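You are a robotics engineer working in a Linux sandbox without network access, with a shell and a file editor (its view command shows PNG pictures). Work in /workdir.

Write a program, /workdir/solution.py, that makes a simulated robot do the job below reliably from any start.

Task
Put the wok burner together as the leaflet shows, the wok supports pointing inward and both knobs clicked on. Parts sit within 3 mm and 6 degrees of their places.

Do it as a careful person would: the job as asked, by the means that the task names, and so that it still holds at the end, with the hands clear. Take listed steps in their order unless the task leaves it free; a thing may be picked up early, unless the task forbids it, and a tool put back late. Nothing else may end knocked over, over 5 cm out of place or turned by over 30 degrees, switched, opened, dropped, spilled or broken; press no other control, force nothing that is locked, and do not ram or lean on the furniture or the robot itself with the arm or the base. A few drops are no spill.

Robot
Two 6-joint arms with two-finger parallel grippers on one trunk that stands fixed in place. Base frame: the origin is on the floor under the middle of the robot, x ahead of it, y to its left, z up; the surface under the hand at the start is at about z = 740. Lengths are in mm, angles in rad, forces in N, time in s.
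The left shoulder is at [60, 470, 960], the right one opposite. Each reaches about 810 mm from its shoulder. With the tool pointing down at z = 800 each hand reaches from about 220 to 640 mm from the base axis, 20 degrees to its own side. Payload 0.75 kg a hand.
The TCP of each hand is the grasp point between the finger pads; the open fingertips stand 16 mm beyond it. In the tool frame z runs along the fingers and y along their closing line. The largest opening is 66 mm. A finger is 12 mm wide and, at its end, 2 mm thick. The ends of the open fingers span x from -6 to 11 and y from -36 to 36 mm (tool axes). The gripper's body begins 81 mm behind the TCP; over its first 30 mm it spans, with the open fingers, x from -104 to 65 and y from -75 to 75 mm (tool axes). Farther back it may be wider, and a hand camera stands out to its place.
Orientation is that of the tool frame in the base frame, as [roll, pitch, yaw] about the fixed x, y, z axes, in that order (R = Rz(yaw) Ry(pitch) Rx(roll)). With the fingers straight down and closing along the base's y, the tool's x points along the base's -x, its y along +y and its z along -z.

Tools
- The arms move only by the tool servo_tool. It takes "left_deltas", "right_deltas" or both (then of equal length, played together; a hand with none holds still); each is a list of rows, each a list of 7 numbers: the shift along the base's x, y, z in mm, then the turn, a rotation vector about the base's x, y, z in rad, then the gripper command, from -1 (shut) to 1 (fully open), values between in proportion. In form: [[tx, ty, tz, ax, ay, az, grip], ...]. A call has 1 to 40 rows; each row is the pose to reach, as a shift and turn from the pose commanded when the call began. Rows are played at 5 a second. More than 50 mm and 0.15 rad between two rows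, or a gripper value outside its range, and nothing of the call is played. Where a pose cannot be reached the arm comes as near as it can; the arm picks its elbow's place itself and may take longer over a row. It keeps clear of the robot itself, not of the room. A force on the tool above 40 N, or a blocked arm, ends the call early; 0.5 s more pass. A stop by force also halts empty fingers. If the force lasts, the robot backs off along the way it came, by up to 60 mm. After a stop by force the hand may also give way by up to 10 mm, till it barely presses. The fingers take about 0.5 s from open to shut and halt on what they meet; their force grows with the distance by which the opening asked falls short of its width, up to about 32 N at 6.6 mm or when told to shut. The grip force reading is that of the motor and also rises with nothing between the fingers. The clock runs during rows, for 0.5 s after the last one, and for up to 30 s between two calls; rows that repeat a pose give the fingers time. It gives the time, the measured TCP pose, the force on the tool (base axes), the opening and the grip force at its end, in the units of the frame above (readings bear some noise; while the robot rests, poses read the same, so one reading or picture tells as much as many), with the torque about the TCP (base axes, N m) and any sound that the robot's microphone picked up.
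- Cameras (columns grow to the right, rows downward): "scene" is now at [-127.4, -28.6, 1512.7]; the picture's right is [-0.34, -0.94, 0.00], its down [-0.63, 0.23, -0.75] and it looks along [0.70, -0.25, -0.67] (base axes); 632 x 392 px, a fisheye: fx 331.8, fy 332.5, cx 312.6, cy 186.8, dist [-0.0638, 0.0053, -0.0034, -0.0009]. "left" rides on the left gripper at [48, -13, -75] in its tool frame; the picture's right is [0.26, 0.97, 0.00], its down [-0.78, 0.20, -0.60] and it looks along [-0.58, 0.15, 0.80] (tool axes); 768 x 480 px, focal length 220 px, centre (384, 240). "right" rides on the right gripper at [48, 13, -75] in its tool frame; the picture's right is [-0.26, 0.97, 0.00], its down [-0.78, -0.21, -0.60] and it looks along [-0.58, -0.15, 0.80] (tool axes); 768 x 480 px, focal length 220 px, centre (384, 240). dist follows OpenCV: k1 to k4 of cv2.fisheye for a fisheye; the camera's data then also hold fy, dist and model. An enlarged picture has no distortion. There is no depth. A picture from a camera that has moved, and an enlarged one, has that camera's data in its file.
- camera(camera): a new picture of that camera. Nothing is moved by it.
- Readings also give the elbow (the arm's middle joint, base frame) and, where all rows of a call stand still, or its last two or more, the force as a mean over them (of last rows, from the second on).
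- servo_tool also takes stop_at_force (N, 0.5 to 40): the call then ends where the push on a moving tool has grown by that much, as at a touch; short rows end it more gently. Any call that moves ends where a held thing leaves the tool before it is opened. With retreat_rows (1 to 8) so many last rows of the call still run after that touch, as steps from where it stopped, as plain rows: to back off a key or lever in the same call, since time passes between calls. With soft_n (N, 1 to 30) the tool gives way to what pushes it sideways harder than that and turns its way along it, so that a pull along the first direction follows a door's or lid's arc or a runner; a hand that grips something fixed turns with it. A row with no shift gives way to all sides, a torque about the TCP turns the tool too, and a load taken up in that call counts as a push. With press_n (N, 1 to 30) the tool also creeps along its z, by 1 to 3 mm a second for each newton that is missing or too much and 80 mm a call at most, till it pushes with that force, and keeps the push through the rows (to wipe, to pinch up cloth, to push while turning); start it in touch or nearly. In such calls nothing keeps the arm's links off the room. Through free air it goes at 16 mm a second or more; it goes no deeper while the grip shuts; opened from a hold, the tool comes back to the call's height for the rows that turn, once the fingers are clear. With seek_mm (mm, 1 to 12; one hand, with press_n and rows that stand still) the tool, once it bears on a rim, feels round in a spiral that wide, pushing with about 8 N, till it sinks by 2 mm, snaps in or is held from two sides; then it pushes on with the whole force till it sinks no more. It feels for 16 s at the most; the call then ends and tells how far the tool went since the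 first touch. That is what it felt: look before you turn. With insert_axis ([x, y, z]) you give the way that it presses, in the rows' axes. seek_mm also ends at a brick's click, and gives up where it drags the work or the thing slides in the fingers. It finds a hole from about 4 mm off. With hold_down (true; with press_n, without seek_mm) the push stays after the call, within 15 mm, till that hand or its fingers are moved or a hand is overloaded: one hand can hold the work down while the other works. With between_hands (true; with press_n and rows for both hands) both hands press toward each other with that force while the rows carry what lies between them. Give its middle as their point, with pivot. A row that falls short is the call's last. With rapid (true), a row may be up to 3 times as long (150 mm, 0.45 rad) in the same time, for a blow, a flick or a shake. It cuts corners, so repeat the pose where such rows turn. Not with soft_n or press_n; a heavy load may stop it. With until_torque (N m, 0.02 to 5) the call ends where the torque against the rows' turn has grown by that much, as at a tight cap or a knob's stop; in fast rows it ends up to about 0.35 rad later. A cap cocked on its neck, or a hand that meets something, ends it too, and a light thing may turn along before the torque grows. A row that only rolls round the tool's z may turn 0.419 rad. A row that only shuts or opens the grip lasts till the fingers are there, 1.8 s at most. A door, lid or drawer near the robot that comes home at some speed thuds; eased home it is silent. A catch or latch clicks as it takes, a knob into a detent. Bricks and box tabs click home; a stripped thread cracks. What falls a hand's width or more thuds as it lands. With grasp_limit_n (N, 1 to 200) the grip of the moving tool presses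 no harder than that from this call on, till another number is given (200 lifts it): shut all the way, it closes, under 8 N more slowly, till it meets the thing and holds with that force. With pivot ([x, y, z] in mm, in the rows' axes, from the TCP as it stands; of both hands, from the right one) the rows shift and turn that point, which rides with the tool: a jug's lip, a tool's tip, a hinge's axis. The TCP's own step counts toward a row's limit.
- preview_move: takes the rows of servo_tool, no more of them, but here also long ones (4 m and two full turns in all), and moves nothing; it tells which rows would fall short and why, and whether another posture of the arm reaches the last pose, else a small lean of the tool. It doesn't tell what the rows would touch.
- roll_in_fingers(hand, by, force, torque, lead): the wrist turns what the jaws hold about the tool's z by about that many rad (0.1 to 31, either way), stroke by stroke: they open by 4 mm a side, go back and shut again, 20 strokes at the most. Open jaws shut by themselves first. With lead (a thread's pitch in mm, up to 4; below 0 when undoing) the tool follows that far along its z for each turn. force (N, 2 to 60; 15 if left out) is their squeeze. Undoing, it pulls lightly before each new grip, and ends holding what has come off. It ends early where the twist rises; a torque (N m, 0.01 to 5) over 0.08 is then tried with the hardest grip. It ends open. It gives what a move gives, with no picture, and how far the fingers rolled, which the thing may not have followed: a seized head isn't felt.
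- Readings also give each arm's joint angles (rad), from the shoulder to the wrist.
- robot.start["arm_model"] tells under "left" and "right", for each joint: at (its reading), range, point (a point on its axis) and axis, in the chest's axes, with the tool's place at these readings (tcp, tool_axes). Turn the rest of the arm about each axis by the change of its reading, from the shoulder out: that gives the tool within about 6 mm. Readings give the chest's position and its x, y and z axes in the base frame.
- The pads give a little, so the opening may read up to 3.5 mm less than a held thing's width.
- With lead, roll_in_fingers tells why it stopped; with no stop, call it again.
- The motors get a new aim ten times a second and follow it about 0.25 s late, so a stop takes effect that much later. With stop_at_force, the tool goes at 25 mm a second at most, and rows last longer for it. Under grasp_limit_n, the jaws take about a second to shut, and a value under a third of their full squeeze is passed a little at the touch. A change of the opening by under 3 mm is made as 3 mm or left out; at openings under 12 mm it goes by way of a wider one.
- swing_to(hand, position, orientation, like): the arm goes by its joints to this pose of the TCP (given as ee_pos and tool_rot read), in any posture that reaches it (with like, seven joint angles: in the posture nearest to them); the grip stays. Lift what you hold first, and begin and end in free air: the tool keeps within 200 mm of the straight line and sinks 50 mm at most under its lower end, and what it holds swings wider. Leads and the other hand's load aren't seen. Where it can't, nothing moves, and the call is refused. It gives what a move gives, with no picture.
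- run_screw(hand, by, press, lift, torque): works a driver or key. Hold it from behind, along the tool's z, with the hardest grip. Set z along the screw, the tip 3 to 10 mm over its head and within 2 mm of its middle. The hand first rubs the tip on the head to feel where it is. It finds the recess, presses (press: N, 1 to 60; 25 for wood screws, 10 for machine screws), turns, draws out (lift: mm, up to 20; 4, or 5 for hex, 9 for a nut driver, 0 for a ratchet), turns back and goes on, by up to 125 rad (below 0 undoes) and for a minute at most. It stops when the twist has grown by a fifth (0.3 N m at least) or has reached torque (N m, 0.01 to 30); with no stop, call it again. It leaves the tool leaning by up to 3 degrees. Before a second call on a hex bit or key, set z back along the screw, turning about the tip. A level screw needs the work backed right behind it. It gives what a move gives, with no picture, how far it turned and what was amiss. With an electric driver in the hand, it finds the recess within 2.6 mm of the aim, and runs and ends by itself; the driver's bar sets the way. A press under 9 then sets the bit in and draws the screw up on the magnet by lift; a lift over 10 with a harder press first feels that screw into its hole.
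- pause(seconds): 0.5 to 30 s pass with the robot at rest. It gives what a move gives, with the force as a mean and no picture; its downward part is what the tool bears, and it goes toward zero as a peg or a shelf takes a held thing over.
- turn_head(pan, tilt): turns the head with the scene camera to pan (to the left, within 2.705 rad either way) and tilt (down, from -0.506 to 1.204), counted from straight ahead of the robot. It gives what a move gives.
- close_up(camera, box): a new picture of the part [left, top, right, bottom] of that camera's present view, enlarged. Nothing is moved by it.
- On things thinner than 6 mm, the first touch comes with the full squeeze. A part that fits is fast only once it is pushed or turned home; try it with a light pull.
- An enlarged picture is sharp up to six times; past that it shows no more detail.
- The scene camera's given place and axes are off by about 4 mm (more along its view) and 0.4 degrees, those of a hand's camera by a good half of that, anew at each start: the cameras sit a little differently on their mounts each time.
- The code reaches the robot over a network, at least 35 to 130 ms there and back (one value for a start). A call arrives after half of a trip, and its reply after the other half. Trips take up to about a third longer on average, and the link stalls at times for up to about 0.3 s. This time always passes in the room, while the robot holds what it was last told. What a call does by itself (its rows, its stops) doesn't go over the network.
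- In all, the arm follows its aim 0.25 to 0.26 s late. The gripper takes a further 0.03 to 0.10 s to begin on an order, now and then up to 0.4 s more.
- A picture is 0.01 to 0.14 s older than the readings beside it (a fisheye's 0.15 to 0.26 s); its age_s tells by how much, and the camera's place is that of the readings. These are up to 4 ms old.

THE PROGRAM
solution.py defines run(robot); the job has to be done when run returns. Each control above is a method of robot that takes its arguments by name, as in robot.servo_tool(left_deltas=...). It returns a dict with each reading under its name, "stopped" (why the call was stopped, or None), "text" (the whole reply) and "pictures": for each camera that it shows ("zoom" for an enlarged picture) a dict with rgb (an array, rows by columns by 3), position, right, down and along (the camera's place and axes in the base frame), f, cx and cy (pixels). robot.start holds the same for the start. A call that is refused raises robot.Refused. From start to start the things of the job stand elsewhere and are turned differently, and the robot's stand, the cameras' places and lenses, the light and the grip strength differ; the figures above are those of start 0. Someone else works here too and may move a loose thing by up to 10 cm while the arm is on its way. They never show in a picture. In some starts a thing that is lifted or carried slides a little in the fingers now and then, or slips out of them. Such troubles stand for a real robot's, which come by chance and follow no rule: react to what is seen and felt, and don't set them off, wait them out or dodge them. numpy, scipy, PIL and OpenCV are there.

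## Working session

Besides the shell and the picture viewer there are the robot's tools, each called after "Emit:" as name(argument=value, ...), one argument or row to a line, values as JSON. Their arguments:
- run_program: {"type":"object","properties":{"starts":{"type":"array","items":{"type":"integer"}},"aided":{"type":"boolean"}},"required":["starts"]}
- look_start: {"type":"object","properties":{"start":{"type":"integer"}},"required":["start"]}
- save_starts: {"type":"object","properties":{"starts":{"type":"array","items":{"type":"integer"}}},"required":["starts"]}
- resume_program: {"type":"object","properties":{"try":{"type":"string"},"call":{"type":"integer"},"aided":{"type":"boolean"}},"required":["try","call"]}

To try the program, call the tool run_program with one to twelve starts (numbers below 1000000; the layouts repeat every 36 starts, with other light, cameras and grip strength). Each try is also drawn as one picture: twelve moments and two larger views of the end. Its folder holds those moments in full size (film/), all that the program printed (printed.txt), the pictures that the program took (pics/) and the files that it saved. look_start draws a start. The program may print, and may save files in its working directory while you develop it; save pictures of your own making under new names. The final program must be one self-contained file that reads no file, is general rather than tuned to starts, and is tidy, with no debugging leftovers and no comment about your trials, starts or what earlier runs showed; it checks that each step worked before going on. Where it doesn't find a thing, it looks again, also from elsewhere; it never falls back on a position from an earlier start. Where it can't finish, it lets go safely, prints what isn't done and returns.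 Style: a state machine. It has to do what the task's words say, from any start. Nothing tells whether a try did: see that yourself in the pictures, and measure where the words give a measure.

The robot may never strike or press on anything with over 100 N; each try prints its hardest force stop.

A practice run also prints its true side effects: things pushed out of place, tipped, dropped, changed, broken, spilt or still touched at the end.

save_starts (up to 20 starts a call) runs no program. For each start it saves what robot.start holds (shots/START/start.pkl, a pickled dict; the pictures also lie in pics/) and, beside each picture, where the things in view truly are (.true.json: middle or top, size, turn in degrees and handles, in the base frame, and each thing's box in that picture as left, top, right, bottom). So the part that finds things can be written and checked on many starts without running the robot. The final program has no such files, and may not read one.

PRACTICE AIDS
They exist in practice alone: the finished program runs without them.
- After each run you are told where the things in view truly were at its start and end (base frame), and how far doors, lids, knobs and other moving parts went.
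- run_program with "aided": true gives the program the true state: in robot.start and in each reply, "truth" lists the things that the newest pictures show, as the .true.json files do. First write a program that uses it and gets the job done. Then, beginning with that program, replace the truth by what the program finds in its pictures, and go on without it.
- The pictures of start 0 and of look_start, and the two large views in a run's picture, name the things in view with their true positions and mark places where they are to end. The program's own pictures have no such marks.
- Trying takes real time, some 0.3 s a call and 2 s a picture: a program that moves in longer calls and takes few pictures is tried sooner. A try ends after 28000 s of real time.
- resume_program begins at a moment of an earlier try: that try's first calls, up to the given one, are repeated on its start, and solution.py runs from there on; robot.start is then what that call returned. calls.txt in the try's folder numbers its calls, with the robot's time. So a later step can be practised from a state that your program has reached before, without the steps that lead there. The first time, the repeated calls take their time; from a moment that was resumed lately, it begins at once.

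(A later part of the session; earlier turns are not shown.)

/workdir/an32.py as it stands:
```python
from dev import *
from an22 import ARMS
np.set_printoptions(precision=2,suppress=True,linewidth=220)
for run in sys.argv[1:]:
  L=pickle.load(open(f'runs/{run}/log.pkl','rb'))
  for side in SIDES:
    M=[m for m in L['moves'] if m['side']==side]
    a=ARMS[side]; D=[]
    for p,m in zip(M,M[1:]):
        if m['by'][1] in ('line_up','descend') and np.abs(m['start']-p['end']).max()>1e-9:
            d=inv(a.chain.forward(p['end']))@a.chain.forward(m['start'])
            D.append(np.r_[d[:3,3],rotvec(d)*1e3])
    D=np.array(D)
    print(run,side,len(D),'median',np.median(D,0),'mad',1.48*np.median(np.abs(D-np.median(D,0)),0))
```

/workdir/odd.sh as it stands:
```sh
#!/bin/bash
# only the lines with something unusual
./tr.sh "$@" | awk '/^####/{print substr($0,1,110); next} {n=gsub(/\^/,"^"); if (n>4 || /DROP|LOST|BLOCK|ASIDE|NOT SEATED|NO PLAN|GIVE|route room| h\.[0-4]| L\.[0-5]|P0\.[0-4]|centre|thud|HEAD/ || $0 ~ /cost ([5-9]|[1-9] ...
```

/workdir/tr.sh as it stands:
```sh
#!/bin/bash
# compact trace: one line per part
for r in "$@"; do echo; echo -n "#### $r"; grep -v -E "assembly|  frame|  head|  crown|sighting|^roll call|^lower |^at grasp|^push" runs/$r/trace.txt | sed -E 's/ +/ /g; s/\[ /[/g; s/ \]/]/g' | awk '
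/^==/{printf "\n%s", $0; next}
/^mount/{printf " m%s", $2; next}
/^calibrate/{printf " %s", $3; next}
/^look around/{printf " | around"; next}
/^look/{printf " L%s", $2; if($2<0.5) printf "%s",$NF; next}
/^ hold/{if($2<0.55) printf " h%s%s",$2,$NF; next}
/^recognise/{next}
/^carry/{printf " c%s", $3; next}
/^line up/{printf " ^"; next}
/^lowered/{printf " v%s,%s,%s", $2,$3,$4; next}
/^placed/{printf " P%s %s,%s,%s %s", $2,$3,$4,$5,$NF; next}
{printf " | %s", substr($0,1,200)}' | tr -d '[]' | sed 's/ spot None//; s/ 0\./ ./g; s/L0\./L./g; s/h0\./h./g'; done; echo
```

Emit:
run_program(
  starts=[72,73,74,75,76,77,78,79],
)

```text
start 72: the program ran to its end; ended at 821 s after 582 calls; force stops 0; side effects: none; picture: runs/032_start72/film.png
truly, at the start (base frame, mm): enamel drip pan middle [580.0, -329.0, 749.0], turned -90.0 degrees; burner head middle [332.0, 133.0, 767.0], turned 15.0 degrees; small flame cap middle [426.0, -544.0, 752.0], turned -106.0 degrees; small flame cap middle [303.0, -438.0, 752.0], turned 82.0 degrees; small flame cap middle [429.0, -325.0, 752.0], turned 56.0 degrees; small flame cap middle [345.0, -287.0, 752.0], turned 47.0 degrees; small flame cap middle [285.0, 10.0, 752.0], turned 23.0 degrees; small flame cap middle [582.0, -549.0, 752.0], turned -107.0 degrees; large flame cap middle [302.0, -364.0, 752.0], turned -17.0 degrees; wind ring middle [512.0, 157.0, 770.0], turned 174.0 degrees; wok support middle [482.0, -468.0, 757.0], turned 119.0 degrees; wok support middle [713.0, -384.0, 757.0], turned -79.0 degrees; wok support middle [700.0, 264.0, 757.0], turned -141.0 degrees; wok support middle [393.0, 356.0, 757.0], turned 103.0 degrees; red valve knob middle [358.0, 268.0, 751.0], turned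 -78.0 degrees; black valve knob middle [302.0, 342.0, 751.0], turned -91.0 degrees
truly, at the end (base frame, mm): enamel drip pan middle [456.0, -94.0, 773.0], turned -58.0 degrees; burner head middle [456.0, -96.0, 794.0], turned -31.0 degrees; small flame cap middle [416.0, -72.0, 818.0], turned -117.0 degrees; small flame cap middle [455.0, -142.0, 818.0], turned 141.0 degrees; small flame cap middle [495.0, -119.0, 818.0], turned 158.0 degrees; small flame cap middle [415.0, -118.0, 818.0], turned 71.0 degrees; small flame cap middle [456.0, -49.0, 818.0], turned -14.0 degrees; small flame cap middle [495.0, -73.0, 818.0], turned -27.0 degrees; large flame cap middle [455.0, -96.0, 818.0], turned -73.0 degrees; wind ring middle [457.0, -94.0, 794.0], turned 174.0 degrees; wok support middle [529.0, -22.0, 827.0], turned 45.0 degrees; wok support middle [529.0, -167.0, 827.0], turned -48.0 degrees; wok support middle [383.0, -168.0, 827.0], turned -135.0 degrees; wok support middle [384.0, -22.0, 827.0], turned 135.0 degrees; red valve knob middle [332.0, -61.0, 782.0], turned -153.0 degrees; black valve knob middle [332.0, -129.0, 782.0], turned 134.0 degrees

start 73: the program ran to its end; ended at 832 s after 579 calls; force stops 0; side effects: none; picture: runs/032_start73/film.png
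truly, at the start (base frame, mm): enamel drip pan middle [569.0, -539.0, 749.0], turned 122.0 degrees; burner head middle [270.0, 51.0, 767.0], turned -80.0 degrees; small flame cap middle [233.0, -201.0, 752.0], turned -164.0 degrees; small flame cap middle [477.0, -319.0, 752.0], turned -128.0 degrees; small flame cap middle [394.0, -366.0, 752.0], turned 9.0 degrees; small flame cap middle [323.0, -452.0, 752.0], turned -103.0 degrees; small flame cap middle [227.0, -292.0, 752.0], turned 174.0 degrees; small flame cap middle [260.0, -457.0, 752.0], turned -176.0 degrees; large flame cap middle [311.0, -558.0, 752.0], turned -63.0 degrees; wind ring middle [478.0, 110.0, 770.0], turned 89.0 degrees; wok support middle [254.0, -529.0, 757.0], turned 88.0 degrees; wok support middle [302.0, -624.0, 757.0], turned -169.0 degrees; wok support middle [371.0, 261.0, 757.0], turned 9.0 degrees; wok support middle [599.0, 274.0, 757.0], turned 86.0 degrees; red valve knob middle [455.0, 314.0, 751.0], turned -139.0 degrees; black valve knob middle [224.0, -105.0, 751.0], turned -171.0 degrees
truly, at the end (base frame, mm): enamel drip pan middle [405.0, -145.0, 773.0], turned -173.0 degrees; burner head middle [406.0, -145.0, 794.0], turned -90.0 degrees; small flame cap middle [406.0, -99.0, 818.0], turned 97.0 degrees; small flame cap middle [446.0, -167.0, 818.0], turned 172.0 degrees; small flame cap middle [366.0, -122.0, 818.0], turned -3.0 degrees; small flame cap middle [406.0, -191.0, 818.0], turned -48.0 degrees; small flame cap middle [446.0, -121.0, 818.0], turned 62.0 degrees; small flame cap middle [366.0, -168.0, 818.0], turned -175.0 degrees; large flame cap middle [407.0, -145.0, 818.0], turned -3.0 degrees; wind ring middle [406.0, -144.0, 794.0], turned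 64.0 degrees; wok support middle [334.0, -218.0, 827.0], turned -135.0 degrees; wok support middle [479.0, -73.0, 827.0], turned 45.0 degrees; wok support middle [479.0, -218.0, 827.0], turned -45.0 degrees; wok support middle [334.0, -73.0, 827.0], turned 135.0 degrees; red valve knob middle [282.0, -111.0, 782.0], turned -97.0 degrees; black valve knob middle [282.0, -179.0, 782.0], turned 6.0 degrees

start 74: the program ran to its end; ended at 791 s after 552 calls; force stops 0; side effects: none; picture: runs/032_start74/film.png
truly, at the start (base frame, mm): enamel drip pan middle [479.0, -377.0, 749.0], turned -108.0 degrees; burner head middle [263.0, 99.0, 767.0], turned -85.0 degrees; small flame cap middle [579.0, -103.0, 752.0], turned 74.0 degrees; small flame cap middle [314.0, -305.0, 752.0], turned 140.0 degrees; small flame cap middle [237.0, -543.0, 752.0], turned 177.0 degrees; small flame cap middle [298.0, -510.0, 752.0], turned 93.0 degrees; small flame cap middle [619.0, -454.0, 752.0], turned -169.0 degrees; large flame cap middle [288.0, -443.0, 752.0], turned 179.0 degrees; wind ring middle [441.0, 76.0, 770.0], turned -83.0 degrees; wok support middle [420.0, -549.0, 757.0], turned -108.0 degrees; wok support middle [345.0, -537.0, 757.0], turned -95.0 degrees; wok support middle [552.0, 251.0, 757.0], turned 12.0 degrees; wok support middle [351.0, 333.0, 757.0], turned 163.0 degrees; red valve knob middle [354.0, 265.0, 751.0], turned -7.0 degrees; black valve knob middle [259.0, 194.0, 751.0], turned -77.0 degrees; burner frame middle [390.0, -145.0, 785.0], turned -90.0 degrees
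truly, at the end (base frame, mm): enamel drip pan middle [407.0, -145.0, 773.0], turned -59.0 degrees; burner head middle [406.0, -145.0, 794.0], turned -90.0 degrees; small flame cap middle [407.0, -99.0, 818.0], turned -36.0 degrees; small flame cap middle [445.0, -168.0, 818.0], turned 70.0 degrees; small flame cap middle [366.0, -168.0, 818.0], turned 28.0 degrees; small flame cap middle [406.0, -191.0, 818.0], turned -127.0 degrees; small flame cap middle [446.0, -122.0, 818.0], turned 168.0 degrees; small flame cap middle [367.0, -121.0, 818.0], turned -159.0 degrees; large flame cap middle [406.0, -145.0, 818.0], turned -142.0 degrees; wind ring middle [407.0, -145.0, 794.0], turned 4.0 degrees; wok support middle [334.0, -72.0, 827.0], turned 135.0 degrees; wok support middle [478.0, -73.0, 827.0], turned 45.0 degrees; wok support middle [334.0, -218.0, 827.0], turned -136.0 degrees; wok support middle [479.0, -218.0, 827.0], turned -45.0 degrees; red valve knob middle [282.0, -111.0, 782.0], turned -87.0 degrees; black valve knob middle [282.0, -179.0, 782.0], turned 3.0 degrees

start 75: the program ran to its end; ended at 730 s after 518 calls; force stops 0; side effects: none; picture: runs/032_start75/film.png
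truly, at the start (base frame, mm): enamel drip pan middle [619.0, -253.0, 749.0], turned -83.0 degrees; burner head middle [412.0, 225.0, 767.0], turned -101.0 degrees; small flame cap middle [465.0, -354.0, 752.0], turned -138.0 degrees; small flame cap middle [488.0, -523.0, 752.0], turned 156.0 degrees; small flame cap middle [436.0, -254.0, 752.0], turned -112.0 degrees; small flame cap middle [365.0, -191.0, 752.0], turned -2.0 degrees; small flame cap middle [392.0, -374.0, 752.0], turned 18.0 degrees; small flame cap middle [317.0, -49.0, 752.0], turned -55.0 degrees; large flame cap middle [416.0, -488.0, 752.0], turned 150.0 degrees; wind ring middle [593.0, 213.0, 770.0], turned -102.0 degrees; wok support middle [551.0, -435.0, 757.0], turned -94.0 degrees; wok support middle [665.0, -409.0, 757.0], turned 20.0 degrees; wok support middle [395.0, 380.0, 757.0], turned -133.0 degrees; wok support middle [488.0, 381.0, 757.0], turned 107.0 degrees; red valve knob middle [388.0, 102.0, 751.0], turned -8.0 degrees; black valve knob middle [647.0, 406.0, 751.0], turned -121.0 degrees
truly, at the end (base frame, mm): enamel drip pan middle [507.0, -45.0, 773.0], turned -68.0 degrees; burner head middle [505.0, -45.0, 794.0], turned -148.0 degrees; small flame cap middle [465.0, -23.0, 818.0], turned -29.0 degrees; small flame cap middle [504.0, 1.0, 818.0], turned -66.0 degrees; small flame cap middle [544.0, -21.0, 818.0], turned -20.0 degrees; small flame cap middle [507.0, -92.0, 818.0], turned 64.0 degrees; small flame cap middle [466.0, -69.0, 818.0], turned 123.0 degrees; small flame cap middle [546.0, -67.0, 818.0], turned -122.0 degrees; large flame cap middle [506.0, -45.0, 818.0], turned -83.0 degrees; wind ring middle [506.0, -45.0, 794.0], turned -67.0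 degrees; wok support middle [434.0, -118.0, 827.0], turned -135.0 degrees; wok support middle [578.0, -118.0, 827.0], turned -45.0 degrees; wok support middle [579.0, 28.0, 827.0], turned 45.0 degrees; wok support middle [434.0, 28.0, 827.0], turned 135.0 degrees; red valve knob middle [382.0, -11.0, 782.0], turned 12.0 degrees; black valve knob middle [382.0, -79.0, 782.0], turned -146.0 degrees

start 76: the program ran to its end; ended at 702 s after 494 calls; force stops 0; side effects: none; picture: runs/032_start76/film.png
truly, at the start (base frame, mm): enamel drip pan middle [576.0, -464.0, 749.0], turned 2.0 degrees; burner head middle [264.0, 171.0, 767.0], turned 126.0 degrees; small flame cap middle [384.0, -299.0, 752.0], turned 114.0 degrees; small flame cap middle [293.0, -449.0, 752.0], turned -141.0 degrees; small flame cap middle [304.0, -217.0, 752.0], turned 56.0 degrees; small flame cap middle [229.0, 29.0, 752.0], turned 155.0 degrees; small flame cap middle [392.0, -218.0, 752.0], turned -38.0 degrees; small flame cap middle [495.0, -259.0, 752.0], turned 5.0 degrees; large flame cap middle [268.0, -366.0, 752.0], turned -13.0 degrees; wind ring middle [449.0, 198.0, 770.0], turned -92.0 degrees; wok support middle [412.0, -515.0, 757.0], turned 7.0 degrees; wok support middle [388.0, -421.0, 757.0], turned -59.0 degrees; wok support middle [589.0, 354.0, 757.0], turned -72.0 degrees; wok support middle [392.0, 413.0, 757.0], turned -50.0 degrees; red valve knob middle [260.0, 318.0, 751.0], turned 30.0 degrees; black valve knob middle [624.0, 216.0, 751.0], turned -1.0 degrees
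truly, at the end (base frame, mm): enamel drip pan middle [407.0, -45.0, 773.0], turned 47.0 degrees; burner head middle [406.0, -45.0, 794.0], turned -149.0 degrees; small flame cap middle [405.0, 1.0, 818.0], turned 65.0 degrees; small flame cap middle [407.0, -90.0, 818.0], turned -87.0 degrees; small flame cap middle [447.0, -67.0, 818.0], turned 122.0 degrees; small flame cap middle [367.0, -68.0, 819.0], turned 32.0 degrees; small flame cap middle [445.0, -21.0, 818.0], turned -87.0 degrees; small flame cap middle [366.0, -23.0, 819.0], turned -24.0 degrees; large flame cap middle [406.0, -45.0, 818.0], turned 93.0 degrees; wind ring middle [407.0, -46.0, 794.0], turned -136.0 degrees; wok support middle [479.0, -118.0, 827.0], turned -45.0 degrees; wok support middle [479.0, 28.0, 827.0], turned 45.0 degrees; wok support middle [333.0, -117.0, 827.0], turned -133.0 degrees; wok support middle [333.0, 28.0, 827.0], turned 135.0 degrees; red valve knob middle [282.0, -11.0, 782.0], turned -16.0 degrees; black valve knob middle [282.0, -79.0, 782.0], turned -26.0 degrees

start 77: the program ran to its end; ended at 748 s after 550 calls; force stops 0; side effects: none; picture: runs/032_start77/film.png
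truly, at the start (base frame, mm): enamel drip pan middle [479.0, -324.0, 749.0], turned -86.0 degrees; burner head middle [279.0, 147.0, 767.0], turned 88.0 degrees; small flame cap middle [240.0, -362.0, 752.0], turned 67.0 degrees; small flame cap middle [310.0, -479.0, 752.0], turned -134.0 degrees; small flame cap middle [282.0, -277.0, 752.0], turned -28.0 degrees; small flame cap middle [325.0, 49.0, 752.0], turned 47.0 degrees; small flame cap middle [512.0, -550.0, 752.0], turned -145.0 degrees; small flame cap middle [218.0, -174.0, 752.0], turned -127.0 degrees; large flame cap middle [387.0, -501.0, 752.0], turned -157.0 degrees; wind ring middle [496.0, 127.0, 770.0], turned -99.0 degrees; wok support middle [345.0, -398.0, 757.0], turned -79.0 degrees; wok support middle [586.0, -485.0, 757.0], turned -79.0 degrees; wok support middle [668.0, 196.0, 757.0], turned 178.0 degrees; wok support middle [478.0, 289.0, 757.0], turned 2.0 degrees; red valve knob middle [513.0, 363.0, 751.0], turned 25.0 degrees; black valve knob middle [358.0, 251.0, 751.0], turned -174.0 degrees
truly, at the end (base frame, mm): enamel drip pan middle [407.0, -95.0, 773.0], turned -77.0 degrees; burner head middle [406.0, -95.0, 794.0], turned 31.0 degrees; small flame cap middle [406.0, -142.0, 818.0], turned 124.0 degrees; small flame cap middle [446.0, -118.0, 818.0], turned -19.0 degrees; small flame cap middle [446.0, -72.0, 818.0], turned 77.0 degrees; small flame cap middle [366.0, -119.0, 818.0], turned 35.0 degrees; small flame cap middle [366.0, -73.0, 818.0], turned 2.0 degrees; small flame cap middle [406.0, -49.0, 818.0], turned 125.0 degrees; large flame cap middle [406.0, -95.0, 818.0], turned -99.0 degrees; wind ring middle [408.0, -94.0, 794.0], turned -74.0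 degrees; wok support middle [333.0, -167.0, 827.0], turned -135.0 degrees; wok support middle [479.0, -23.0, 827.0], turned 45.0 degrees; wok support middle [334.0, -22.0, 827.0], turned 136.0 degrees; wok support middle [479.0, -167.0, 827.0], turned -45.0 degrees; red valve knob middle [282.0, -61.0, 782.0], turned -29.0 degrees; black valve knob middle [282.0, -129.0, 782.0], turned 81.0 degrees

start 78: the program ran to its end; ended at 721 s after 522 calls; force stops 0; side effects: none; picture: runs/032_start78/film.png
truly, at the start (base frame, mm): enamel drip pan middle [537.0, -312.0, 749.0], turned -169.0 degrees; burner head middle [322.0, 97.0, 767.0], turned -83.0 degrees; small flame cap middle [379.0, -319.0, 752.0], turned 99.0 degrees; small flame cap middle [509.0, -467.0, 752.0], turned -130.0 degrees; small flame cap middle [502.0, -567.0, 752.0], turned 12.0 degrees; small flame cap middle [305.0, -428.0, 752.0], turned 110.0 degrees; small flame cap middle [621.0, -143.0, 752.0], turned 2.0 degrees; small flame cap middle [336.0, -251.0, 752.0], turned -132.0 degrees; large flame cap middle [368.0, -381.0, 752.0], turned 14.0 degrees; wind ring middle [556.0, 118.0, 770.0], turned -91.0 degrees; wok support middle [717.0, -549.0, 757.0], turned 105.0 degrees; wok support middle [600.0, -502.0, 757.0], turned 10.0 degrees; wok support middle [651.0, 309.0, 757.0], turned 173.0 degrees; wok support middle [282.0, 294.0, 757.0], turned 58.0 degrees; red valve knob middle [430.0, 131.0, 751.0], turned -64.0 degrees; black valve knob middle [387.0, 297.0, 751.0], turned 170.0 degrees
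truly, at the end (base frame, mm): enamel drip pan middle [456.0, -94.0, 773.0], turned -155.0 degrees; burner head middle [456.0, -96.0, 794.0], turned -149.0 degrees; small flame cap middle [496.0, -118.0, 818.0], turned 113.0 degrees; small flame cap middle [495.0, -72.0, 818.0], turned -134.0 degrees; small flame cap middle [455.0, -50.0, 818.0], turned 130.0 degrees; small flame cap middle [456.0, -142.0, 818.0], turned 160.0 degrees; small flame cap middle [416.0, -119.0, 818.0], turned -48.0 degrees; small flame cap middle [416.0, -74.0, 818.0], turned -156.0 degrees; large flame cap middle [456.0, -96.0, 818.0], turned 45.0 degrees; wind ring middle [456.0, -96.0, 794.0], turned -80.0 degrees; wok support middle [383.0, -167.0, 827.0], turned -135.0 degrees; wok support middle [529.0, -22.0, 827.0], turned 45.0 degrees; wok support middle [383.0, -23.0, 827.0], turned 135.0 degrees; wok support middle [528.0, -168.0, 827.0], turned -45.0 degrees; red valve knob middle [332.0, -61.0, 782.0], turned -54.0 degrees; black valve knob middle [332.0, -129.0, 782.0], turned 55.0 degrees

start 79: the program ran to its end; ended at 848 s after 584 calls; force stops 0; side effects: none; picture: runs/032_start79/film.png
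truly, at the start (base frame, mm): enamel drip pan middle [513.0, -298.0, 749.0], turned -93.0 degrees; burner head middle [331.0, 190.0, 767.0], turned -95.0 degrees; small flame cap middle [394.0, -539.0, 752.0], turned 45.0 degrees; small flame cap middle [290.0, -301.0, 752.0], turned 27.0 degrees; small flame cap middle [404.0, -476.0, 752.0], turned -40.0 degrees; small flame cap middle [384.0, -305.0, 752.0], turned -171.0 degrees; small flame cap middle [268.0, -185.0, 752.0], turned 123.0 degrees; small flame cap middle [286.0, -376.0, 752.0], turned 180.0 degrees; large flame cap middle [760.0, -344.0, 752.0], turned -114.0 degrees; wind ring middle [532.0, 151.0, 770.0], turned 91.0 degrees; wok support middle [491.0, -557.0, 757.0], turned 147.0 degrees; wok support middle [655.0, -564.0, 757.0], turned 106.0 degrees; wok support middle [698.0, 221.0, 757.0], turned -165.0 degrees; wok support middle [503.0, 363.0, 757.0], turned -128.0 degrees; red valve knob middle [316.0, 321.0, 751.0], turned 28.0 degrees; black valve knob middle [374.0, 401.0, 751.0], turned 139.0 degrees
truly, at the end (base frame, mm): enamel drip pan middle [457.0, -95.0, 773.0], turned -63.0 degrees; burner head middle [456.0, -95.0, 794.0], turned -151.0 degrees; small flame cap middle [417.0, -72.0, 819.0], turned 64.0 degrees; small flame cap middle [456.0, -141.0, 818.0], turned 51.0 degrees; small flame cap middle [457.0, -49.0, 818.0], turned 95.0 degrees; small flame cap middle [497.0, -72.0, 818.0], turned 129.0 degrees; small flame cap middle [496.0, -118.0, 818.0], turned 113.0 degrees; small flame cap middle [417.0, -118.0, 819.0], turned -152.0 degrees; large flame cap middle [456.0, -95.0, 818.0], turned 176.0 degrees; wind ring middle [455.0, -95.0, 794.0], turned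 12.0 degrees; wok support middle [529.0, -167.0, 827.0], turned -45.0 degrees; wok support middle [384.0, -168.0, 827.0], turned -135.0 degrees; wok support middle [528.0, -23.0, 827.0], turned 45.0 degrees; wok support middle [383.0, -22.0, 827.0], turned 135.0 degrees; red valve knob middle [332.0, -61.0, 782.0], turned 149.0 degrees; black valve knob middle [332.0, -129.0, 782.0], turned -176.0 degrees
```

```bash
cd /workdir && R=$(ls runs | grep ^032); W=520 ./odd.sh $R; python3 an32.py $R | cut -c1-70
```

```text
#### 032_start72 | frame .90 452.6 -106.6 -0.35 | leaflet .73 263.5 22.2 -6.22 #1 m0.99 .87 .88 m0.99 .87 .89
== drip pan right 576. -341.6 seat 0 lean 23.16 cost .13 L.00#9 | LOST
== drip pan right 572.2 -405.2 seat 0 lean 23.16 cost .14 L.58 L.59 c0.56 ^ ^ v0.2,0.6,0.4 P0.90 1.,0.9,-0.1 #20
== small cap right 577.8 -563.1 seat 1 lean 10.00 cost .23 L.83 L.82 c0.27 ^ ^ ^ ^ ^ v-0.,0.4,0.7 P0.74 .1,0.4,0.1 #51
== wind ring right 305.8 94.3 seat 0 lean 10.00 cost .13 L.81 L.89 c0.00 ^ ^ ^ v-0.9,-1.1,0.7 | centre .3 .6 .4 .00 P0.95 .7,1.5,0.3 #105
== wok support left 673.2 232.7 seat None spot 273.4 34.5 lean 30.00 cost 5.71 L.99 L.99 | set down .1 -1.1 -0.9
== red knob left 354.7 254.6 seat 0 lean 10.00 cost 1.15 L.86 L.88 c0.80 ^ ^ ^ v4.1,2.4,14.2 ^ ^ v-0.9,-0.8,2.8 P0.82 -0.6,-0.8,1.2 #154 | !! heard: snap
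#### 032_start73 | frame .90 401.2 -145.4 -0.11 | leaflet .68 225.6 102.3 -4.38 #1 m0.98 .85 .88 m0.99 .89 .88
== burner head right 267. 51.2 seat 0 lean 10.00 cost 1.00 L.00#18 | LOST | around+
== small cap right 317. -451.8 seat 4 lean 5.00 cost .47 L.75 L.75 c0.02 h.49#64 ^ h.54#65 ^ v-0.5,0.1,0.5 P0.69 -0.4,0.2,0.2 #67
== wok support left 596.8 297.4 seat 1 lean 15.00 cost 1.22 L.99 L.99 c0.07 ^ ^ h.45#126 v-0.7,0.1,-0.3 P0.82 -0.5,0.1,-0.3 #127
== black knob right 221.8 -111.5 seat 0 lean 15.00 cost 3.12 L.74 L.63 h.45#150 c0.60 ^ ^ ^ v-0.2,-0.3,3.9 P0.50 -0.1,-0.2,0.3 #156 | !! heard: snap | twists 491.6 -55.9 89.1 44.5 311.2 -235.6 93. -135.3 311.5 -55.6 94.5 134.8 491.5 -235.6 91.3 -44.9 #157
#### 032_start74 | frame .92 400.4 -139.1 -0.05 | leaflet .44 240.1 -54.2 .36 #1 m0.98 .78 .86 m0.99 .91 .81
== wind ring right 437.1 82.1 seat 0 lean 20.00 cost 1.51 L.82 L.87 h.26#83 c0.08 | !! stopped in row 4 (right hand): the held thing left the tool | BLOCKED carry stopped in row 4 (right hand): the held thing left the tool | DROP OUT gap .00 | LOST
== wind ring right 436.8 98.4 seat 0 lean 25.00 cost 4.14 L.85 L.88 c0.30 ^ ^ v1.3,-0.5,0.8 | centre .4 -1. .6 -0.00 | centre -0.2 -0.7 1.2 -0.00 P0.93 -0.4,-1.,0.6 #96
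== black knob left 256.6 201.9 seat 0 lean 35.00 cost 4.26 L.74 L.70 h.42#147 c2.14 ^ ^ ^ v0.3,0.3,4. P0.65 -0.1,0.,-0.2 #153 | !! heard: snap | twists 310.9 -49.1 94.2 135.1 490.4 -49.4 90.7 44.9 490.7 -229.3 91.3 -45.3 310.7 -229. 93. -136.9 #154
#### 032_start75 | frame .89 500.1 -46.7 .08 | leaflet .69 253.3 30. -0.78 #1 m0.99 .90 .92 m0.99 .93 .90
== small cap right 460.9 -356.1 seat 3 lean 20.00 cost .76 L.91 L.83 c0.52 ^ ^ ^ ^ ^ ^ v0.2,-0.5,0. P0.79 .1,-0.5,-0. #74
== wok support left 372.9 360.7 seat 0 lean 50.00 cost 7.35 L.99 L.99 c2.40 ^ ^ ^ v0.3,0.1,-0.4 P0.87 .,-0.6,-0.5 #131
== black knob left 641.5 404.5 seat 0 lean 25.00 cost 1.20 L.82 L.83 c0.00 ^ ^ h.47#146 v-0.6,0.4,2.3 P0.54 .2,0.2,0.3 #147 | !! heard: snap | twists 410.6 -136.7 88.1 -135.4 590.1 -136.7 91.2 -44.8 410.3 43.1 88.4 135.3 590.4 43. 90.3 44.9 #148
#### 032_start76 | frame .81 410.2 -45.1 -0.17 | leaflet .63 170.6 -66.8 4.06 #1 m0.97 .87 .90 m0.98 .84 .83
#### 032_start77 | frame .90 405.9 -95.4 .04 | leaflet .77 235.6 -19.5 1.44 #1 m0.99 .80 .91 m0.99 .88 .87
== wind ring left 495.2 126.3 seat 0 lean 15.00 cost .51 L.63 L.81 c0.21 ^ ^ v-0.8,-1.6,0.5 | centre -1.4 -0.3 1.8 -0.00 | centre -0.9 .2 1.5 .00 P0.92 1.8,0.2,0.3 #98
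#### 032_start78 | frame .77 450.7 -96.5 .04 | leaflet .45 224.2 -72.8 3.17 #1 m0.99 .84 .84 m0.92 .86 .86
== small cap right 331. -251.7 seat 3 lean .00 cost .68 L.84 L.83 c0.54 h.47#63 ^ h.54#64 ^ h.53#65 ^ v-0.,0.2,0.4 P0.71 .3,-0.1,0.3 #67
== small cap right 300.1 -427.5 seat 5 lean 10.00 cost .54 L.78 L.77 c0.03 h.42#72 ^ h.49#73 ^ v-0.4,0.2,0.3 P0.74 -0.1,0.3,-0. #75
== wind ring left 548.2 115.9 seat 0 lean 25.00 cost 3.28 L.79 L.86 c0.68 ^ ^ v1.2,-0.8,0.3 | centre .3 -1. 1.1 -0.00 P0.95 .,-0.9,0.4 #92
#### 032_start79 | frame .81 453.8 -93.6 -0.01 | leaflet .55 224. 19.5 -6.79 #1 m0.99 .85 .89 m0.98 .91 .87
== large cap right 764.8 -345.4 seat 0 lean 50.00 cost 5.91 L.91 L.82 c0.66 ^ ^ v0.6,0.7,0.9 P0.83 .2,0.1,-0. #37
== small cap right 289.3 -301.9 seat 5 lean 5.00 cost .32 L.75 L.72 c0.01 h.47#76 ^ ^ v-0.2,-0.2,0.2 P0.69 -0.2,-0.3,0.1 #79
== small cap right 285.8 -377.8 seat 4 lean 5.00 cost 1.00 L.79 L.78 c0.50 h.49#84 ^ h.51#85 ^ v0.3,-0.2,0.3 P0.70 .6,-0.,0.2 #87
== wok support left 679.5 218.9 seat None spot 333.8 86.4 lean 30.00 cost 6.56 L.99 L1.00 h.53#123 | set down .7 -3.5 -0.8
== wok support right 333.8 86.4 seat 0 lean 35.00 cost 2.28 L.97 L.97 c0.37 | !! stopped in row 4 (right hand): the held thing left the tool | BLOCKED carry stopped in row 4 (right hand): the held thing left the tool | DROP OUT gap .00 | LOST #127
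== wok support left 338.5 128.9 seat None spot 318.9 126.4 lean 75.00 cost 10.67 L.98 L.98 h.38#133 | set down 1.7 .9 .5
== wok support left 315.8 126.4 seat 0 lean 45.00 cost 6.89
== wok support left 316.4 126. seat 0 lean 45.00 cost 5.42 L.90 L.84 c0.86 ^ ^ v-0.4,-0.1,-0.5 P0.88 -0.5,-0.1,-0.6 #142
032_start72 left 5 median [ 0.09 -0.07  0.17 -0.19  1.42  0.33] mad [0
032_start72 right 18 median [ 0.1   0.18 -0.07 -0.01 -0.14 -0.22] mad 
032_start73 left 2 median [ 0.17 -0.33  0.   -0.26  0.01 -1.24] mad [0
032_start73 right 15 median [-0.35 -0.04  0.01  0.2   0.47 -0.16] mad 
032_start74 left 3 median [ 0.87 -0.44  0.19  0.18  1.18 -0.35] mad [0
032_start74 right 14 median [-0.11 -0.03  0.04 -0.11 -0.24 -0.2 ] mad 
032_start75 left 6 median [ 0.2  -0.17  0.07  0.78 -0.3   0.29] mad [0
032_start75 right 17 median [-0.04 -0.27  0.09  0.15  0.1  -0.09] mad 
032_start76 left 7 median [ 0.18 -0.11 -0.02 -0.04 -0.38  0.12] mad [0
032_start76 right 10 median [-0.06 -0.04  0.11  0.17  0.43  0.27] mad 
032_start77 left 7 median [ 0.19 -0.02  0.36 -0.48  0.95 -0.14] mad [0
032_start77 right 12 median [-0.45  0.03  0.15  0.38 -0.29  0.  ] mad 
032_start78 left 4 median [ 0.06  0.23  0.24 -0.32  0.04 -0.09] mad [0
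032_start78 right 15 median [-0.06  0.33  0.11  0.32  0.29 -0.01] mad 
032_start79 left 5 median [ 0.25  0.44  0.09 -1.19  0.42 -0.03] mad [0
032_start79 right 13 median [ 0.09 -0.11 -0.02 -0.55 -0.16 -0.24] mad 
```

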